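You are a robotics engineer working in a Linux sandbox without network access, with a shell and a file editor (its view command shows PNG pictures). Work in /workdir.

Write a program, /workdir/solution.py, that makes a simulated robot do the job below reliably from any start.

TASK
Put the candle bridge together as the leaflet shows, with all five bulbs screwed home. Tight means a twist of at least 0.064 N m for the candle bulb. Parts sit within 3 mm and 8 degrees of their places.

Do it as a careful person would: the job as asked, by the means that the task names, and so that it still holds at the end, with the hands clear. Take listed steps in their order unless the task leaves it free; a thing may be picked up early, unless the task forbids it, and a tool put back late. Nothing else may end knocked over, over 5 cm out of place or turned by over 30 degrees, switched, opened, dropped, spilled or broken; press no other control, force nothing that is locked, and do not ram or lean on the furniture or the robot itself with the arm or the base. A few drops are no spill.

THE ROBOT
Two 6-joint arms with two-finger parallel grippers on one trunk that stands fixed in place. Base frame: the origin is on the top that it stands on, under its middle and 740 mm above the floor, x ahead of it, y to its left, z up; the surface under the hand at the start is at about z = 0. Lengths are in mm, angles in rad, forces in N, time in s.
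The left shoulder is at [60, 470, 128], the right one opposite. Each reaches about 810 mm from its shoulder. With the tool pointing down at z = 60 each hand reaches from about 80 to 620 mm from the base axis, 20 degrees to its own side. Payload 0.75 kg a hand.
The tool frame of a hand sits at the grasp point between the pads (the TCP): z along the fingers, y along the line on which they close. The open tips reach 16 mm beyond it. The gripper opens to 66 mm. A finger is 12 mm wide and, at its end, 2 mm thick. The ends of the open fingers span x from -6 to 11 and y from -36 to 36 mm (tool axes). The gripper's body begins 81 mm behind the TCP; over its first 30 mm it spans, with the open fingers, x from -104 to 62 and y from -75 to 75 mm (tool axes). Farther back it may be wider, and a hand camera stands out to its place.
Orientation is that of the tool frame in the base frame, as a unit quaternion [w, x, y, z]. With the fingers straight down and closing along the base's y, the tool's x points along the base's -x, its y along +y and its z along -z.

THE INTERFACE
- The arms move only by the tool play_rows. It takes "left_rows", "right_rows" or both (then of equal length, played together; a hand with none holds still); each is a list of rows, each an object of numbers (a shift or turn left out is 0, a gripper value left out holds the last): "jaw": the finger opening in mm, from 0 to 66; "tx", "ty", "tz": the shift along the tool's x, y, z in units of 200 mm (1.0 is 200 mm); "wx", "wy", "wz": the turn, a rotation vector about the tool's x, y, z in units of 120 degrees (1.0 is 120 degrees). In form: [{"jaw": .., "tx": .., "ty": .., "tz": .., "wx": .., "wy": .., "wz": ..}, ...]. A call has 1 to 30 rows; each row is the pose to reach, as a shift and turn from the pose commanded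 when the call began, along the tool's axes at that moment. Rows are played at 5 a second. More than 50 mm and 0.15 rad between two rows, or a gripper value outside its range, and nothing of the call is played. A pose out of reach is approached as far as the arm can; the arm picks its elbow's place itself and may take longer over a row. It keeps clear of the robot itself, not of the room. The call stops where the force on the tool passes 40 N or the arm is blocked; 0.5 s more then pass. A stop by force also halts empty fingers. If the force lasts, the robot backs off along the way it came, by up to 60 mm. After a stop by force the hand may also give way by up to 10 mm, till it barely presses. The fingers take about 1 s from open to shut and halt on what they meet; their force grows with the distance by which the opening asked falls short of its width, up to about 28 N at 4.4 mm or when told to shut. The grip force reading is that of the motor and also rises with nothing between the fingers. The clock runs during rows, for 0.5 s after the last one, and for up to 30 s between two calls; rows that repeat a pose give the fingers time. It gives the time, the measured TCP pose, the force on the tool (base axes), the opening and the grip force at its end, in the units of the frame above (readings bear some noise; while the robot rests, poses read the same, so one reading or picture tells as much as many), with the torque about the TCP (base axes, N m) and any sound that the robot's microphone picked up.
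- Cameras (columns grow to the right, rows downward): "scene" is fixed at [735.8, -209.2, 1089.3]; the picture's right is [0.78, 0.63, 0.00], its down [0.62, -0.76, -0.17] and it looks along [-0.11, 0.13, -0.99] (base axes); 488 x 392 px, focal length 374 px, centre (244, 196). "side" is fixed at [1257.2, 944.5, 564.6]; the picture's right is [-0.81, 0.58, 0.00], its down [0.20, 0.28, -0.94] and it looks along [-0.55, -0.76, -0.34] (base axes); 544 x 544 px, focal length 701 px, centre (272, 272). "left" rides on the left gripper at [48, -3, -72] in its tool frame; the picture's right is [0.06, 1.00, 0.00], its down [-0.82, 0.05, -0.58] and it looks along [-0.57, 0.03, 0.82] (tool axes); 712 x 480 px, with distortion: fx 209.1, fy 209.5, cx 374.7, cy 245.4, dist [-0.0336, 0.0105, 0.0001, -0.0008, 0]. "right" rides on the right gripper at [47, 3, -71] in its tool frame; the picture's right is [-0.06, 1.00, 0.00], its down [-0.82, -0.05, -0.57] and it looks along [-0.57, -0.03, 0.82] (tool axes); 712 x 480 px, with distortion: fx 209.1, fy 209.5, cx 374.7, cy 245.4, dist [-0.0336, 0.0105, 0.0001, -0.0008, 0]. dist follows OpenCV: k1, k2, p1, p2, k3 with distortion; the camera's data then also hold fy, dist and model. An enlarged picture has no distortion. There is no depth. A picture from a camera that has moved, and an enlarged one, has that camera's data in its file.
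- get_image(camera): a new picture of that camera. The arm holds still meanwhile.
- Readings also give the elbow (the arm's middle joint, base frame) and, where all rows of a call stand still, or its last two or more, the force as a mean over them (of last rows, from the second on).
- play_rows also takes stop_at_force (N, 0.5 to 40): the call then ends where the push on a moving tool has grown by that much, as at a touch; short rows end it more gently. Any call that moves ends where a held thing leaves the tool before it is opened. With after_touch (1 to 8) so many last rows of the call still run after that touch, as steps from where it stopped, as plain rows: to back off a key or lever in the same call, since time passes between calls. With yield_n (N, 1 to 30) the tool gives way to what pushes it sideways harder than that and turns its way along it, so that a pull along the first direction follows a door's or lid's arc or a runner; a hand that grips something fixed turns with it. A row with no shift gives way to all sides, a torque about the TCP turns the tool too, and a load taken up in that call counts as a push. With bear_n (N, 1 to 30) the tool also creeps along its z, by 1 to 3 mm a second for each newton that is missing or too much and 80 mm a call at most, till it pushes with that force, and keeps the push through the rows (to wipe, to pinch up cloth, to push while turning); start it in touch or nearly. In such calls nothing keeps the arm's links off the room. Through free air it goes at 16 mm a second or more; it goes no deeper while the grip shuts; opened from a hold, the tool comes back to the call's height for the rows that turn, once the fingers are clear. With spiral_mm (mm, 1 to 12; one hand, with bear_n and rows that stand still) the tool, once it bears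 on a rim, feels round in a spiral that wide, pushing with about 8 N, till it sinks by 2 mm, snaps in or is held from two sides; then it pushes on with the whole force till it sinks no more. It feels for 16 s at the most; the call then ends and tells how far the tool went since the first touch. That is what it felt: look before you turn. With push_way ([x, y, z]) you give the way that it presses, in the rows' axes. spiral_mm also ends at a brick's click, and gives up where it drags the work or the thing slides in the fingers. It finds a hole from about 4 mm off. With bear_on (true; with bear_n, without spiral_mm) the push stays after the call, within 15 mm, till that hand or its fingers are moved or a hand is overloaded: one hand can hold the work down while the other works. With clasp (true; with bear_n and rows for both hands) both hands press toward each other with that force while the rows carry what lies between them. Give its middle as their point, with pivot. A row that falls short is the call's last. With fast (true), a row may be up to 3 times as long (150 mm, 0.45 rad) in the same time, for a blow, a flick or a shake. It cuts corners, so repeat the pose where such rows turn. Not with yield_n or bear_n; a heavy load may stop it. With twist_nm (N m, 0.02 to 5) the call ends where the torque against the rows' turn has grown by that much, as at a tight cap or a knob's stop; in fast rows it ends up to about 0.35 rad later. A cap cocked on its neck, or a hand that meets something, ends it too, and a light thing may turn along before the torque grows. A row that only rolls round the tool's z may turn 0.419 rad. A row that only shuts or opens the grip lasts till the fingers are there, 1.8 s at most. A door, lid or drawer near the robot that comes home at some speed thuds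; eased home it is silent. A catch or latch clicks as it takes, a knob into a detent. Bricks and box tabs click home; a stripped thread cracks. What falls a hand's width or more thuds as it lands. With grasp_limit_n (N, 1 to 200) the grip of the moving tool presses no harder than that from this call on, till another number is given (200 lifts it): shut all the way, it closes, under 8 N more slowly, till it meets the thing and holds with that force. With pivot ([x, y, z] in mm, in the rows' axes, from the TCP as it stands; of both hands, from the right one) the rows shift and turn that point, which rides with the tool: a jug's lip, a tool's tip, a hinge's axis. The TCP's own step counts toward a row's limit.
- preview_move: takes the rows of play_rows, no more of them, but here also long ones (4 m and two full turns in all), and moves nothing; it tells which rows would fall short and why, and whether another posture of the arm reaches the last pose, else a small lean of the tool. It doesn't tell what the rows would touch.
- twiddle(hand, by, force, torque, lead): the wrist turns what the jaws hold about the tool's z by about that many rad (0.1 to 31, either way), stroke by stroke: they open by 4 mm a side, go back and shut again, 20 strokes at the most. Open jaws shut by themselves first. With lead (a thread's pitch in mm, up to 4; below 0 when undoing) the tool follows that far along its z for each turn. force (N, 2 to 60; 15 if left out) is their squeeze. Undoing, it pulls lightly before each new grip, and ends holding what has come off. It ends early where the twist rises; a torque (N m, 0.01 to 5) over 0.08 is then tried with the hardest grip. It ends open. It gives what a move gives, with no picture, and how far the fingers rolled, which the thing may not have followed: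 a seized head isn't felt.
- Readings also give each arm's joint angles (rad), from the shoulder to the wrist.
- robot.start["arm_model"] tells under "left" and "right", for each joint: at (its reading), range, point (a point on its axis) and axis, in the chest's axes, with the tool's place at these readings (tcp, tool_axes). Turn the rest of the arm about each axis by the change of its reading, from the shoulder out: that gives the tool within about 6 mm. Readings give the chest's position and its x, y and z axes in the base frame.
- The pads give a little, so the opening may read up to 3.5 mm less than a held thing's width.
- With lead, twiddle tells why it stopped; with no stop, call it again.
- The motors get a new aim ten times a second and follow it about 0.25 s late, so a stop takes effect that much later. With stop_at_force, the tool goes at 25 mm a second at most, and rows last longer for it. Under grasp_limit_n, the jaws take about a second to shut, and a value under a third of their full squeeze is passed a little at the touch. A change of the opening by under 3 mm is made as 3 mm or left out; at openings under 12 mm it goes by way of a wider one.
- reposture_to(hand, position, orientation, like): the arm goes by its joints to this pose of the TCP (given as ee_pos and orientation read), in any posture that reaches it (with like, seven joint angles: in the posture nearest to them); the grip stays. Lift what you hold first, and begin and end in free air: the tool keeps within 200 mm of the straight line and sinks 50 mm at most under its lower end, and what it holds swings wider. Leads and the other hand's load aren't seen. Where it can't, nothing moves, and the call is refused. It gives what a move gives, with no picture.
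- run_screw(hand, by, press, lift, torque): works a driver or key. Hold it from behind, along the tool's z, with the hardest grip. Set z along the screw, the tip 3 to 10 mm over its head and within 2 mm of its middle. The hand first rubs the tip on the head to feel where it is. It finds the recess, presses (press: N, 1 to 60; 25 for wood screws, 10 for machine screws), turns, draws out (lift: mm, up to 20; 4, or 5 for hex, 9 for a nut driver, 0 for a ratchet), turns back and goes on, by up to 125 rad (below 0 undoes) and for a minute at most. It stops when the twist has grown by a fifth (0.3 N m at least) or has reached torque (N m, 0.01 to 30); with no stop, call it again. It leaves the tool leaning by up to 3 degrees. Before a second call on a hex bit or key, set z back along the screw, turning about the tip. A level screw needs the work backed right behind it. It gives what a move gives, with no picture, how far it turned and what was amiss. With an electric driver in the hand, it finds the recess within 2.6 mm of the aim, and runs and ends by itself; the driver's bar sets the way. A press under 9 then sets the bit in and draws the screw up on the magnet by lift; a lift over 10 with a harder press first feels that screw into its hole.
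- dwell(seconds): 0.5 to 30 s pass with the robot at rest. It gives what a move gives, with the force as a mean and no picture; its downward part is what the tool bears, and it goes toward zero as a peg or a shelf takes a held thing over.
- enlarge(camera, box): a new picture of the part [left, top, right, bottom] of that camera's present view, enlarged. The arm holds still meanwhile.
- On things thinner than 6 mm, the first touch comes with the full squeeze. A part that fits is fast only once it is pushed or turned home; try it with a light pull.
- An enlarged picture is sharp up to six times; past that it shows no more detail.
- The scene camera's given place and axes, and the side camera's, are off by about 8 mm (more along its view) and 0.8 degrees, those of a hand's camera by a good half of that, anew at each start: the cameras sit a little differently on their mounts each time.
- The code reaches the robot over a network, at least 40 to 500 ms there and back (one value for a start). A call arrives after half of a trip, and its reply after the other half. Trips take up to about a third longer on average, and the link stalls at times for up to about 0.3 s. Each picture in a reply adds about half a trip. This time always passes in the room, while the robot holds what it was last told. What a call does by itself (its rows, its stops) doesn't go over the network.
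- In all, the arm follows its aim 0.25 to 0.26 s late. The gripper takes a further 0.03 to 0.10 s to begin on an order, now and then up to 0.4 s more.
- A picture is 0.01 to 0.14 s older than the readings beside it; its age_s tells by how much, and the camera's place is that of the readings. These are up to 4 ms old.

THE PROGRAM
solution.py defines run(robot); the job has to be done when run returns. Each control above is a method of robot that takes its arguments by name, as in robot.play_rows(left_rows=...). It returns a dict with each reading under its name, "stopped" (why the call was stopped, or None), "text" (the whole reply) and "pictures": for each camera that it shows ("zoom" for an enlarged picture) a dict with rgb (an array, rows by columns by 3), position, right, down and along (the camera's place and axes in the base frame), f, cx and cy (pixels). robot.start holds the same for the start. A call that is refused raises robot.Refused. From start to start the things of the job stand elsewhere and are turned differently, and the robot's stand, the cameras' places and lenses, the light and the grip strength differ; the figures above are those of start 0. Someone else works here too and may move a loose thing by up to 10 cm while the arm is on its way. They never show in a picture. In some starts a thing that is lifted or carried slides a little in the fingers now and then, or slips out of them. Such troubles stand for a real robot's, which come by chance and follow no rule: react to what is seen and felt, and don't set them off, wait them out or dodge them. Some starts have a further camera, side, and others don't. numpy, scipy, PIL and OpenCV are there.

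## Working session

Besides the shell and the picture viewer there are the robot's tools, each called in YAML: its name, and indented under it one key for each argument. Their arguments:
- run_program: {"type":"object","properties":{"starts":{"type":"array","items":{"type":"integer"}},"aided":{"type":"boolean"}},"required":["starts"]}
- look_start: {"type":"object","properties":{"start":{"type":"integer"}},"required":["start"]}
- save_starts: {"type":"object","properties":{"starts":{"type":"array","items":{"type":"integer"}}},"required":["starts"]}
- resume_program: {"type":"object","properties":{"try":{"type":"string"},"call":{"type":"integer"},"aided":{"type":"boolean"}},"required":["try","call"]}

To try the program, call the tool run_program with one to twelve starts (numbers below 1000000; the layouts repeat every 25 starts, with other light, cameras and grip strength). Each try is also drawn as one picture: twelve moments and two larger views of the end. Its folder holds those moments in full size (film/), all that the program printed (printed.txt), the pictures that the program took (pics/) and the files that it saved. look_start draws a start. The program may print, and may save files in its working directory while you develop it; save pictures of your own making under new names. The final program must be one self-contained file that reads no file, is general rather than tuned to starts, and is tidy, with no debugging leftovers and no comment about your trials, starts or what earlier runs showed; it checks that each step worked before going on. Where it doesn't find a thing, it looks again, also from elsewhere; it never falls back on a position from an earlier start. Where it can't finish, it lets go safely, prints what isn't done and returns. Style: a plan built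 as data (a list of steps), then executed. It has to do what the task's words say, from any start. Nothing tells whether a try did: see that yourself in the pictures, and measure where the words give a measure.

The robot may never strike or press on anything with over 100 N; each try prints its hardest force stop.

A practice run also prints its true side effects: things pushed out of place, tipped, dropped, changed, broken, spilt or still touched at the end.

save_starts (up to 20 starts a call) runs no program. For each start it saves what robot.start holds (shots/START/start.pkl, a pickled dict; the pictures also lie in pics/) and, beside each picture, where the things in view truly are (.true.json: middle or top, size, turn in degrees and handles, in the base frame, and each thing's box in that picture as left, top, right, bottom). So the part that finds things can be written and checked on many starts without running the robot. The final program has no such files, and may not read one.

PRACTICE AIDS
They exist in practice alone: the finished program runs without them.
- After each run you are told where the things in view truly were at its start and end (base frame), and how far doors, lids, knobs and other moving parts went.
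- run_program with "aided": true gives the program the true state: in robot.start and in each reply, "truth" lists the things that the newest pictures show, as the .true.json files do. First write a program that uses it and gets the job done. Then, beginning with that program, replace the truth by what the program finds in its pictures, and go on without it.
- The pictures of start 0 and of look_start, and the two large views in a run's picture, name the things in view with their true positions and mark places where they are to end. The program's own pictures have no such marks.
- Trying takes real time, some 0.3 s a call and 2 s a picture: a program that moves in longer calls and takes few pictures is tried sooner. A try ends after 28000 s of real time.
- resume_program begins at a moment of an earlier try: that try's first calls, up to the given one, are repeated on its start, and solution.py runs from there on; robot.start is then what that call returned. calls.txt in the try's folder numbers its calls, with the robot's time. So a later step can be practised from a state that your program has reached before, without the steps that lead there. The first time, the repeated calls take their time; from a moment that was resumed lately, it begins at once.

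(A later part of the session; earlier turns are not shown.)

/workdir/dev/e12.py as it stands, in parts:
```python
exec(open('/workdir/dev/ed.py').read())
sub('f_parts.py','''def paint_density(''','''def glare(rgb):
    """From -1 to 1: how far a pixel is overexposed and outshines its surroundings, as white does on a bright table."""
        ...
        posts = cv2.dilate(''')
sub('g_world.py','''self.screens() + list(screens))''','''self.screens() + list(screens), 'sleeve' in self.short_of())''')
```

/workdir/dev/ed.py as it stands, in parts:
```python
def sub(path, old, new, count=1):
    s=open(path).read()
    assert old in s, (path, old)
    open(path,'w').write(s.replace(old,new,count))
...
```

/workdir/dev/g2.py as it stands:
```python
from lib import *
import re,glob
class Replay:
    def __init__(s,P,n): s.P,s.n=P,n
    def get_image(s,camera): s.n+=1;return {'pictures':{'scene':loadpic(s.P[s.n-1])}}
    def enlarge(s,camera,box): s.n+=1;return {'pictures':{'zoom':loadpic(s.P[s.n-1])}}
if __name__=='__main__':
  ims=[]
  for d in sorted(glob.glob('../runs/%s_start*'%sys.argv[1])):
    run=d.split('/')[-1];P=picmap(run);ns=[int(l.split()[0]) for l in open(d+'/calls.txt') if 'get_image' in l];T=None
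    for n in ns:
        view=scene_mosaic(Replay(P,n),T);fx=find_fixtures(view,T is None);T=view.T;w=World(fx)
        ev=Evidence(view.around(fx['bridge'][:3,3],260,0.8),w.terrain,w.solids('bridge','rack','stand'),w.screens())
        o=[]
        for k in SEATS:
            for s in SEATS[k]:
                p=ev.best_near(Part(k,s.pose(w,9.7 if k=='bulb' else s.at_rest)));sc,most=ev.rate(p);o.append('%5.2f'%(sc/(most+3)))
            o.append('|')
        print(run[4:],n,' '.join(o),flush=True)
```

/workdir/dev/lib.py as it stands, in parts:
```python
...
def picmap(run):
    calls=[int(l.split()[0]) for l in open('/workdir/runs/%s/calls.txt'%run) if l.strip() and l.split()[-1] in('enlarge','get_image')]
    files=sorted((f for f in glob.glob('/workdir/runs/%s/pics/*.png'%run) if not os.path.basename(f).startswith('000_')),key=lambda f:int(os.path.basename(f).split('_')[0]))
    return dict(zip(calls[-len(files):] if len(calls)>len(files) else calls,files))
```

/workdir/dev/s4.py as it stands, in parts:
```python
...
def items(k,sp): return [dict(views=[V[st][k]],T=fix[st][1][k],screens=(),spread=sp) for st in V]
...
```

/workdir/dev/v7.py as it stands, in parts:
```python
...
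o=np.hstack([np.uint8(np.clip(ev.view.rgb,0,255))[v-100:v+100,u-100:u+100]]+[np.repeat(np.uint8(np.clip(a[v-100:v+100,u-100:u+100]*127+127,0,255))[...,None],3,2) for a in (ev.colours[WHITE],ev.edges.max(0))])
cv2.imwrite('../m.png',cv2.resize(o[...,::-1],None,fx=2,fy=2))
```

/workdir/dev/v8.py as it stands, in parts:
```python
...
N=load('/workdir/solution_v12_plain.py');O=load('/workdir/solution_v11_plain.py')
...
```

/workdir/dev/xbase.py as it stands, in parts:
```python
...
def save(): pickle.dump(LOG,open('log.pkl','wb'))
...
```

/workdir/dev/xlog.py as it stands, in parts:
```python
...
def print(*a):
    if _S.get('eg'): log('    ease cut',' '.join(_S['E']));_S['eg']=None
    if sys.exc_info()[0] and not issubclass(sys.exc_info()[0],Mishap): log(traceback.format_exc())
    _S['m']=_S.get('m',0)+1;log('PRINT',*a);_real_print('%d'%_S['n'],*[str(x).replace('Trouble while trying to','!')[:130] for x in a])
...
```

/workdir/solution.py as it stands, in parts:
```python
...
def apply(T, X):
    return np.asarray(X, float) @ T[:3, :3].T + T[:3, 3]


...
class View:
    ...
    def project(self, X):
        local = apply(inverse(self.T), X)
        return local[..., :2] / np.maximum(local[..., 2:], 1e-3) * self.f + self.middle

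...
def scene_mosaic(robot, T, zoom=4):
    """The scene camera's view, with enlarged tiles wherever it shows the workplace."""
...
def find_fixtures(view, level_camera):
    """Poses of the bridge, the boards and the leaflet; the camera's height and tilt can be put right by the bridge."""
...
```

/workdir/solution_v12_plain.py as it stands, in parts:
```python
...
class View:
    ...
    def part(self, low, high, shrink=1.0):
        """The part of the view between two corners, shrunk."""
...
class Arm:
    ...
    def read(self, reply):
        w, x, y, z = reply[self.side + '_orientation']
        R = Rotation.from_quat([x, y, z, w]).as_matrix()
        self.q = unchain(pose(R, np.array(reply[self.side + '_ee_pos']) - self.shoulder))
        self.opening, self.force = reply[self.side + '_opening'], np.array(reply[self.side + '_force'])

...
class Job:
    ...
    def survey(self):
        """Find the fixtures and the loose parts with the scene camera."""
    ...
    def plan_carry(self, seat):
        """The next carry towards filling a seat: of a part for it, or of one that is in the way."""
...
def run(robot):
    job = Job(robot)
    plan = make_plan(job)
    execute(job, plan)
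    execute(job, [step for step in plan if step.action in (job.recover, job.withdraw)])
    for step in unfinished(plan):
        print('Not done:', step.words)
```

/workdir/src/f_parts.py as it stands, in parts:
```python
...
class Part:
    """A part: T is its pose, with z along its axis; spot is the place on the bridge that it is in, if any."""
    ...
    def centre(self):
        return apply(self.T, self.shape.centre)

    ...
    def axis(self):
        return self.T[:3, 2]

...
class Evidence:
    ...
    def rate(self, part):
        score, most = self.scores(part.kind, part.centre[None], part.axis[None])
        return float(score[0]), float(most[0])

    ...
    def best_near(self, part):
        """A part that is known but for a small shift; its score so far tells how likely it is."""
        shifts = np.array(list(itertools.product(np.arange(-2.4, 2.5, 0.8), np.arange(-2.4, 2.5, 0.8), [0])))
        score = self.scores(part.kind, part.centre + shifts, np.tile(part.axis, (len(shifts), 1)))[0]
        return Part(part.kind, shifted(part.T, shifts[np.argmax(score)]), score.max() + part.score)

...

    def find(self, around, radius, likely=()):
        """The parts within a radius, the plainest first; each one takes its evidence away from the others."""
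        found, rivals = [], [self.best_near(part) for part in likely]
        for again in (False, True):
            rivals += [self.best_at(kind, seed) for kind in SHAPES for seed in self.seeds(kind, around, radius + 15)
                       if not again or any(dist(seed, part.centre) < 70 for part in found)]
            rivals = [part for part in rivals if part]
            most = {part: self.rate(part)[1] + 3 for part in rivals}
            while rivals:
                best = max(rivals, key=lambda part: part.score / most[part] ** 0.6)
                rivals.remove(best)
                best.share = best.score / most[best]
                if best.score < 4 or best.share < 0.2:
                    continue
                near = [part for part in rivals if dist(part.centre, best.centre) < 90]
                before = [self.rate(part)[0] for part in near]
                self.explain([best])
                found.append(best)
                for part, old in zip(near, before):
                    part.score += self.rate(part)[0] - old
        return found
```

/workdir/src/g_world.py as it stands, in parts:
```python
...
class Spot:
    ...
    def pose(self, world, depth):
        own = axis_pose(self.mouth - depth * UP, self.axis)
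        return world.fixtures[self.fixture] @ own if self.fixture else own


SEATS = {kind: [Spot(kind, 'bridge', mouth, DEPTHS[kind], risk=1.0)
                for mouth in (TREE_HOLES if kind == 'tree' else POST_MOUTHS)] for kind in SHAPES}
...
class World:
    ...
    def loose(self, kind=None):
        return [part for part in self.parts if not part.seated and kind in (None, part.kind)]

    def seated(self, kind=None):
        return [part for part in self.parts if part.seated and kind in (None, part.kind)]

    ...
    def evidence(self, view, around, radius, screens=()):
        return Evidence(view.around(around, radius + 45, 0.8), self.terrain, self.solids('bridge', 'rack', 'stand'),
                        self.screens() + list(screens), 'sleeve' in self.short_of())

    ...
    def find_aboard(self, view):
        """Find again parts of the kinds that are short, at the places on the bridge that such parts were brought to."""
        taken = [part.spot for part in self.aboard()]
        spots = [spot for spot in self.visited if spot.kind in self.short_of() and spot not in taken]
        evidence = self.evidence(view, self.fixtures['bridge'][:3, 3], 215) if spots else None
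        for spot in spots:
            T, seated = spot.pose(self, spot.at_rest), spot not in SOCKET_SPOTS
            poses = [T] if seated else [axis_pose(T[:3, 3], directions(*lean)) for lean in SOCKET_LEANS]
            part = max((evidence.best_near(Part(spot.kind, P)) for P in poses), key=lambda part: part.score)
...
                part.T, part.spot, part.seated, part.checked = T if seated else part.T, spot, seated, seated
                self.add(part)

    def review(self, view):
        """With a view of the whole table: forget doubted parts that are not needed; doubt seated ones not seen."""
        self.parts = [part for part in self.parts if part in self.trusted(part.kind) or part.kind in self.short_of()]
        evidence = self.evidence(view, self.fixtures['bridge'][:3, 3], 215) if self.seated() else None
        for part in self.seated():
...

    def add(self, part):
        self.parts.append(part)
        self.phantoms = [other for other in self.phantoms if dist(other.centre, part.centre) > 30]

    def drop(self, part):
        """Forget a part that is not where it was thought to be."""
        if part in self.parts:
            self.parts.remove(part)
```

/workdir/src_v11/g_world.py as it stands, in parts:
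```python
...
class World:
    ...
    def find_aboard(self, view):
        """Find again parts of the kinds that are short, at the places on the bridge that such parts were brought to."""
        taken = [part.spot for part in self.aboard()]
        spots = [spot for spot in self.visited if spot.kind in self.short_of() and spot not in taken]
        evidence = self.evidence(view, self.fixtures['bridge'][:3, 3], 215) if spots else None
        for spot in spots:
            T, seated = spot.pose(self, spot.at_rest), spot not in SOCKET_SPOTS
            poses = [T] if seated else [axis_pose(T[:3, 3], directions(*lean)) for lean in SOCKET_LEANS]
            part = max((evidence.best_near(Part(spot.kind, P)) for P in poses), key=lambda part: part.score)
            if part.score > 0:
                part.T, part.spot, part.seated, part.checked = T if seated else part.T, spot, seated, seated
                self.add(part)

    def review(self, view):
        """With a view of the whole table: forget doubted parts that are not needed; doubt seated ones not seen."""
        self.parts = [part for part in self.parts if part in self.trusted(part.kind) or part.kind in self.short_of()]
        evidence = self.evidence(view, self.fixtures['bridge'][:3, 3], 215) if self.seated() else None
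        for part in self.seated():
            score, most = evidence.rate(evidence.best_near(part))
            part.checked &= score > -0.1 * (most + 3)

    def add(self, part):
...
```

```bash
cd /workdir/src; cat > ../dev/e13.py <<'E'
exec(open('/workdir/dev/ed.py').read())
sub('f_parts.py','''    def find(self, around, radius, likely=()):''','''    def allows(self, part):
        """Whether a part may be in its place; a tree that leans out of its hole still suits that place faintly."""
        score, most = self.rate(self.best_near(part))
        return score > (0.12 if part.kind == 'tree' else -0.1) * (most + 3)

    def find(self, around, radius, likely=()):''')
sub('g_world.py','''            score, most = evidence.rate(evidence.best_near(part))
            part.checked &= score > -0.1 * (most + 3)
''','''            part.checked &= evidence.allows(part)
''')
sub('g_world.py','''            if part.score > 0:
''','''            if part.score > 0 and (not seated or evidence.allows(part)):
''')
E
python3 ../dev/e13.py; cd ../dev; python3 build.py; python3 lint.py; cp ../solution.py ../solution_v12_plain.py; cp ../solution_v11_plain.py ../solution.py
cat > v9.py <<'E'
from v8 import *
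def fin(run):
    d='../runs/'+run;P=picmap(run);ns=[int(l.split()[0]) for l in open(d+'/calls.txt') if 'get_image' in l]
    job=survey(N,P,ns[0],int(run.split('start')[1])%25);w=job.world
    w.parts=[]
    for k,seats in N.SEATS.items():
        for s in seats:
            p=N.Part(k,s.pose(w,N.BULB_HOME if k=='bulb' else s.at_rest));p.spot,p.seated,p.checked,p.tight=s,True,True,True;w.add(p);w.visited.append(s)
    job.robot=Replay(P,ns[-1])
    try: job.survey()
    except KeyError: return run,'no pics'
    bad=[p for p in w.seated() if not p.checked];out=[run,[(p.kind,p.centre.round().tolist()) for p in bad]]
    if '709' in run and bad:
        for p in bad: w.drop(p)
        job.robot=Replay(P,ns[-1]);job.survey()
        out.append(('seated',len(w.seated('tree')),[(p.centre.round(),p.axis.round(2),p.share) for p in w.loose()]))
        c=job.plan_carry(bad[0].spot);out.append(c and (c.arm.side,c.cost))
    return out
if __name__=='__main__':
    cv2.setNumThreads(1)
    runs=[os.path.basename(r) for g in sys.argv[1:] for r in sorted(glob.glob('../runs/'+g))]
    with Pool(2) as p:
        for r in p.imap(fin,runs): print(*r,flush=True)
E
OMP_NUM_THREADS=1 OPENBLAS_NUM_THREADS=1 timeout 120 python3 v9.py '050_*' 049_start602 049_start621 048_start509 048_start522
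```

```text
2717 lines
unused arg hides eye
unused arg outline eye
050_start615 []
050_start700 [('sleeve', [440.0, -156.0, 76.0]), ('bulb', [440.0, -156.0, 127.0])]
050_start703 []
050_start705 []
050_start706 []
050_start709 [('tree', [494.0, 29.0, 32.0])] ('seated', 3, [(array([482.,  25.,  44.]), array([-0.67, -0.02,  0.74]), np.float64(0.48905911834879895))]) ('left', np.float64(8.825241810934326))
050_start712 []
050_start714 [('sleeve', [434.0, 91.0, 100.0])]
050_start715 []
050_start719 []
050_start722 []
050_start723 []
049_start602 []
049_start621 []
048_start509 []
048_start522 []
```

```bash
cd /workdir; cp -r src src_v12; cp solution_v12_plain.py solution.py; python3 -m py_compile solution.py; diff solution_v11_plain.py solution.py
```

```text
1057a1058,1064
> def glare(rgb):
>     """From -1 to 1: how far a pixel is overexposed and outshines its surroundings, as white does on a bright table."""
>     light = rgb.min(-1)
>     rise = cv2.morphologyEx(light, cv2.MORPH_TOPHAT, np.ones((41, 41)))
>     return 2 * ramp(light, 200, 220) * ramp(rise, 12, 30) - 1
> 
> 
1193c1200
<     def __init__(self, view, terrain, fixtures, screens):
---
>     def __init__(self, view, terrain, fixtures, screens, glare_counts):
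1217a1225,1226
>         if glare_counts:
>             self.colours[WHITE] = np.maximum(self.colours[WHITE], glare(view.blurred(0.6)))
1364a1374,1378
>     def allows(self, part):
>         """Whether a part may be in its place; a tree that leans out of its hole still suits that place faintly."""
>         score, most = self.rate(self.best_near(part))
>         return score > (0.12 if part.kind == 'tree' else -0.1) * (most + 3)
> 
1473c1487
<                         self.screens() + list(screens))
---
>                         self.screens() + list(screens), 'sleeve' in self.short_of())
1516c1530
<             if part.score > 0:
---
>             if part.score > 0 and (not seated or evidence.allows(part)):
1525,1526c1539
<             score, most = evidence.rate(evidence.best_near(part))
<             part.checked &= score > -0.1 * (most + 3)
---
>             part.checked &= evidence.allows(part)
```

run_program:
  starts: [725,734,741,752]
  aided: false

```text
start 725: the program ran to its end; ended at 2693 s after 1406 calls; force stops 0; side effects: none; picture: runs/051_start725/film.png
truly, at the start (base frame, mm): candle bridge middle [460.0, 0.0, 79.0], turned 90.0 degrees; drip cup middle [662.0, -250.0, 15.0], turned 31.0 degrees; candle sleeve middle [343.0, -444.0, 10.0], turned 150.0 degrees; drip cup middle [584.0, -248.0, 14.0], turned 147.0 degrees; candle sleeve middle [579.0, -375.0, 42.0], turned 90.0 degrees; drip cup middle [515.0, -300.0, 18.0], turned 90.0 degrees; candle sleeve middle [480.0, -230.0, 28.0], turned -3.0 degrees; drip cup middle [423.0, -284.0, 18.0], turned -152.0 degrees; candle sleeve middle [423.0, -350.0, 42.0], turned 176.0 degrees; drip cup middle [309.0, -228.0, 6.0], turned -8.0 degrees; candle sleeve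 middle [314.0, -366.0, 30.0], turned 178.0 degrees; wooden tree middle [582.0, 207.0, 24.0], turned 65.0 degrees; wooden tree middle [561.0, 294.0, 32.0], turned 88.0 degrees; wooden tree middle [532.0, 209.0, 9.0], turned -2.0 degrees; wooden tree middle [601.0, 244.0, 24.0], turned -101.0 degrees; candle bulb middle [642.0, 209.0, 9.0], turned 1.0 degrees
truly, at the end (base frame, mm): candle bridge middle [457.0, 0.0, 79.0], turned 90.0 degrees; drip cup middle [436.0, -82.0, 75.0], turned -8.0 degrees; candle sleeve middle [436.0, -165.0, 78.0], turned 80.0 degrees; drip cup middle [437.0, 82.0, 75.0], turned 108.0 degrees; candle sleeve middle [437.0, 82.0, 102.0], turned 57.0 degrees; drip cup middle [437.0, 165.0, 51.0], turned 119.0 degrees; candle sleeve middle [438.0, 165.0, 78.0], turned -30.0 degrees; drip cup middle [435.0, -165.0, 51.0], turned -88.0 degrees; candle sleeve middle [437.0, 0.0, 126.0], turned -137.0 degrees; drip cup middle [437.0, 0.0, 99.0], turned -39.0 degrees; candle sleeve middle [436.0, -83.0, 102.0], turned -160.0 degrees; wooden tree middle [487.0, 42.0, 33.0], turned -44.0 degrees; wooden tree middle [487.0, -42.0, 33.0], turned 58.0 degrees; wooden tree middle [488.0, 125.0, 33.0], turned 106.0 degrees; wooden tree middle [487.0, -125.0, 33.0], turned -15.0 degrees; candle bulb middle [437.0, 165.0, 127.0], turned 11.0 degrees
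Trouble while trying to put a cup in place 1: a cup is not where it was

start 734: the program ran to its end; ended at 2060 s after 1261 calls; force stops 0; side effects: none; picture: runs/051_start734/film.png
truly, at the start (base frame, mm): candle bridge middle [451.0, -8.0, 79.0], turned 89.0 degrees; drip cup middle [676.0, -318.0, 18.0], turned -31.0 degrees; candle sleeve middle [475.0, -458.0, 10.0], turned -180.0 degrees; drip cup middle [586.0, -266.0, 18.0], turned 112.0 degrees; candle sleeve middle [587.0, -352.0, 42.0], turned 159.0 degrees; drip cup middle [503.0, -271.0, 18.0], turned 14.0 degrees; candle sleeve middle [545.0, -372.0, 42.0], turned -139.0 degrees; drip cup middle [429.0, -326.0, 18.0], turned 112.0 degrees; candle sleeve middle [491.0, -378.0, 42.0], turned -105.0 degrees; drip cup middle [323.0, -278.0, 6.0], turned 165.0 degrees; candle sleeve middle [326.0, -370.0, 30.0], turned -13.0 degrees; wooden tree middle [611.0, 290.0, 32.0], turned 90.0 degrees; wooden tree middle [610.0, 232.0, 24.0], turned 9.0 degrees; wooden tree middle [547.0, 209.0, 24.0], turned 123.0 degrees; wooden tree middle [474.0, 232.0, 13.0], turned -161.0 degrees; candle bulb middle [643.0, 360.0, 38.0], turned 90.0 degrees
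truly, at the end (base frame, mm): candle bridge middle [451.0, -12.0, 79.0], turned 89.0 degrees; drip cup middle [428.0, -176.0, 51.0], turned 13.0 degrees; candle sleeve middle [435.0, 153.0, 78.0], turned 54.0 degrees; drip cup middle [435.0, 153.0, 51.0], turned -137.0 degrees; candle sleeve middle [433.0, 71.0, 102.0], turned -106.0 degrees; drip cup middle [431.0, -12.0, 99.0], turned 40.0 degrees; candle sleeve middle [430.0, -12.0, 126.0], turned -126.0 degrees; drip cup middle [430.0, -94.0, 75.0], turned 139.0 degrees; candle sleeve middle [430.0, -94.0, 102.0], turned -70.0 degrees; drip cup middle [433.0, 71.0, 75.0], turned -155.0 degrees; candle sleeve middle [428.0, -177.0, 78.0], turned 0.0 degrees; wooden tree middle [479.0, -137.0, 33.0], turned 131.0 degrees; wooden tree middle [483.0, 29.0, 33.0], turned -5.0 degrees; wooden tree middle [481.0, -54.0, 33.0], turned 164.0 degrees; wooden tree middle [484.0, 113.0, 33.0], turned -165.0 degrees; candle bulb middle [431.0, -12.0, 175.0], turned 114.0 degrees

start 741: the program ran to its end; ended at 2902 s after 1570 calls; force stops 0; side effects: none; picture: runs/051_start741/film.png
truly, at the start (base frame, mm): candle bridge middle [483.0, -6.0, 79.0], turned 96.0 degrees; drip cup middle [681.0, -314.0, 15.0], turned 163.0 degrees; candle sleeve middle [665.0, -391.0, 42.0], turned 125.0 degrees; drip cup middle [579.0, -300.0, 18.0], turned 90.0 degrees; candle sleeve middle [579.0, -375.0, 42.0], turned 90.0 degrees; drip cup middle [478.0, -363.0, 18.0], turned -5.0 degrees; candle sleeve middle [538.0, -379.0, 42.0], turned -166.0 degrees; drip cup middle [451.0, -300.0, 18.0], turned 90.0 degrees; candle sleeve middle [429.0, -388.0, 42.0], turned 60.0 degrees; drip cup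 middle [322.0, -289.0, 6.0], turned 132.0 degrees; candle sleeve middle [397.0, -317.0, 42.0], turned 79.0 degrees; wooden tree middle [586.0, 231.0, 24.0], turned 135.0 degrees; wooden tree middle [547.0, 290.0, 32.0], turned 90.0 degrees; wooden tree middle [483.0, 290.0, 32.0], turned 90.0 degrees; wooden tree middle [419.0, 290.0, 32.0], turned 90.0 degrees; candle bulb middle [685.0, 322.0, 28.0], turned 5.0 degrees
truly, at the end (base frame, mm): candle bridge middle [485.0, -6.0, 79.0], turned 97.0 degrees; drip cup middle [485.0, -172.0, 51.0], turned -72.0 degrees; candle sleeve middle [447.0, 156.0, 78.0], turned 125.0 degrees; drip cup middle [447.0, 156.0, 51.0], turned 146.0 degrees; candle sleeve middle [465.0, -8.0, 126.0], turned 41.0 degrees; drip cup middle [476.0, -90.0, 75.0], turned 20.0 degrees; candle sleeve middle [456.0, 74.0, 102.0], turned 164.0 degrees; drip cup middle [456.0, 74.0, 75.0], turned -29.0 degrees; candle sleeve middle [476.0, -90.0, 102.0], turned 91.0 degrees; drip cup middle [465.0, -8.0, 99.0], turned 149.0 degrees; candle sleeve middle [485.0, -172.0, 78.0], turned 89.0 degrees; wooden tree middle [521.0, -43.0, 33.0], turned -171.0 degrees; wooden tree middle [511.0, 39.0, 33.0], turned -95.0 degrees; wooden tree middle [531.0, -126.0, 33.0], turned 118.0 degrees; wooden tree middle [501.0, 122.0, 33.0], turned 120.0 degrees; candle bulb middle [456.0, 74.0, 151.0], turned -46.0 degrees
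Trouble while trying to put a cup in place 3: the fingers do not get round a cup

start 752: the program ran to its end; ended at 2282 s after 1347 calls; force stops 0; side effects: none; picture: runs/051_start752/film.png
truly, at the start (base frame, mm): candle bridge middle [464.0, -81.0, 79.0], turned 91.0 degrees; drip cup middle [663.0, -350.0, 15.0], turned 67.0 degrees; candle sleeve middle [433.0, -504.0, 42.0], turned -160.0 degrees; drip cup middle [567.0, -415.0, 18.0], turned 111.0 degrees; candle sleeve middle [579.0, -475.0, 42.0], turned 90.0 degrees; drip cup middle [523.0, -357.0, 18.0], turned 85.0 degrees; candle sleeve middle [539.0, -493.0, 42.0], turned -126.0 degrees; drip cup middle [451.0, -400.0, 18.0], turned 90.0 degrees; candle sleeve middle [421.0, -455.0, 42.0], turned -113.0 degrees; drip cup middle [343.0, -333.0, 6.0], turned -168.0 degrees; candle sleeve middle [331.0, -465.0, 30.0], turned -100.0 degrees; wooden tree middle [611.0, 190.0, 32.0], turned 90.0 degrees; wooden tree middle [601.0, 115.0, 24.0], turned -70.0 degrees; wooden tree middle [483.0, 190.0, 32.0], turned 90.0 degrees; wooden tree middle [419.0, 190.0, 32.0], turned 90.0 degrees; candle bulb middle [482.0, 334.0, 9.0], turned 161.0 degrees
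truly, at the end (base frame, mm): candle bridge middle [452.0, -88.0, 79.0], turned 92.0 degrees; drip cup middle [427.0, 76.0, 51.0], turned 65.0 degrees; candle sleeve middle [432.0, -89.0, 126.0], turned -99.0 degrees; drip cup middle [430.0, -6.0, 75.0], turned 176.0 degrees; candle sleeve middle [427.0, 76.0, 78.0], turned -124.0 degrees; drip cup middle [433.0, -89.0, 99.0], turned 118.0 degrees; candle sleeve middle [429.0, -7.0, 102.0], turned -41.0 degrees; drip cup middle [436.0, -171.0, 75.0], turned 114.0 degrees; candle sleeve middle [435.0, -171.0, 102.0], turned -68.0 degrees; drip cup middle [438.0, -253.0, 51.0], turned -122.0 degrees; candle sleeve middle [438.0, -254.0, 78.0], turned -72.0 degrees; wooden tree middle [482.0, -45.0, 33.0], turned 135.0 degrees; wooden tree middle [484.0, -129.0, 33.0], turned 6.0 degrees; wooden tree middle [487.0, -212.0, 33.0], turned 140.0 degrees; wooden tree middle [479.0, 37.0, 33.0], turned 61.0 degrees; candle bulb middle [435.0, -172.0, 151.0], turned 39.0 degrees
```

```bash
cd /workdir/dev; cat > v10.py <<'E'
from lib import *
from g2 import Replay
from multiprocessing import Pool
import PIL.Image as I
runs=['050_start%d'%s for s in (712,714,715,719,722,723)]+['051_start%d'%s for s in (725,734,741,752)]
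def one(run):
    d='../runs/'+run;P=picmap(run);ns=[int(l.split()[0]) for l in open(d+'/calls.txt') if 'get_image' in l]
    v0=scene_mosaic(Replay(P,ns[0]),None);view=scene_mosaic(Replay(P,ns[-1]),v0.T)
    T=find_fixtures(v0,True)['bridge']
    c=view.project(apply(T,(0,0,70.)));a,b=view.project(apply(T,(0,-230,70.))),view.project(apply(T,(0,230,70.)))
    e=b-a;M=cv2.getRotationMatrix2D((float(c[0]),float(c[1])),float(np.degrees(np.arctan2(e[1],e[0]))),720/np.linalg.norm(e));M[:,2]+=np.array([380,140])-c
    im=cv2.warpAffine(np.uint8(np.clip(view.rgb,0,255)),M,(760,280),flags=cv2.INTER_CUBIC)
    cv2.putText(im,run[-3:],(5,22),0,0.8,(255,255,0),2);return im
if __name__=='__main__':
    with Pool(2) as p: ims=p.map(one,runs)
    I.fromarray(np.vstack([np.hstack(ims[k:k+2]) for k in range(0,10,2)])).save('../m.png')
E
OMP_NUM_THREADS=1 timeout 80 python3 v10.py; cmp ../solution.py ../runs/051_start752/solution.py && echo same; grep -nE "open\(|pickle|truth|imwrite" ../solution.py
```

```text
same
multiprocessing.pool.RemoteTraceback: 
"""
Traceback (most recent call last):
  File "/workdir/dev/v10.py", line 8, in one
    v0=scene_mosaic(Replay(P,ns[0]),None);view=scene_mosaic(Replay(P,ns[-1]),v0.T)
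                                               ~~~~~~~~~~~~^^^^^^^^^^^^^^^^^^^^^^^
  File "/workdir/dev/all_src.py", line 943, in scene_mosaic
    pixels[top:bottom, left:right] = robot.enlarge(camera='scene', box=box)['pictures']['zoom']['rgb']
                                     ~~~~~~~~~~~~~^^^^^^^^^^^^^^^^^^^^^^^^^
  File "/workdir/dev/g2.py", line 6, in enlarge
    def enlarge(s,camera,box): s.n+=1;return {'pictures':{'zoom':loadpic(s.P[s.n-1])}}
                                                                         ~~~^^^^^^^
KeyError: 1348
"""

The above exception was the direct cause of the following exception:

Traceback (most recent call last):
  File "/workdir/dev/v10.py", line 15, in <module>
    with Pool(2) as p: ims=p.map(one,runs)
                           ~~~~~^^^^^^^^^^
KeyError: 1348
```

View /workdir/m.png

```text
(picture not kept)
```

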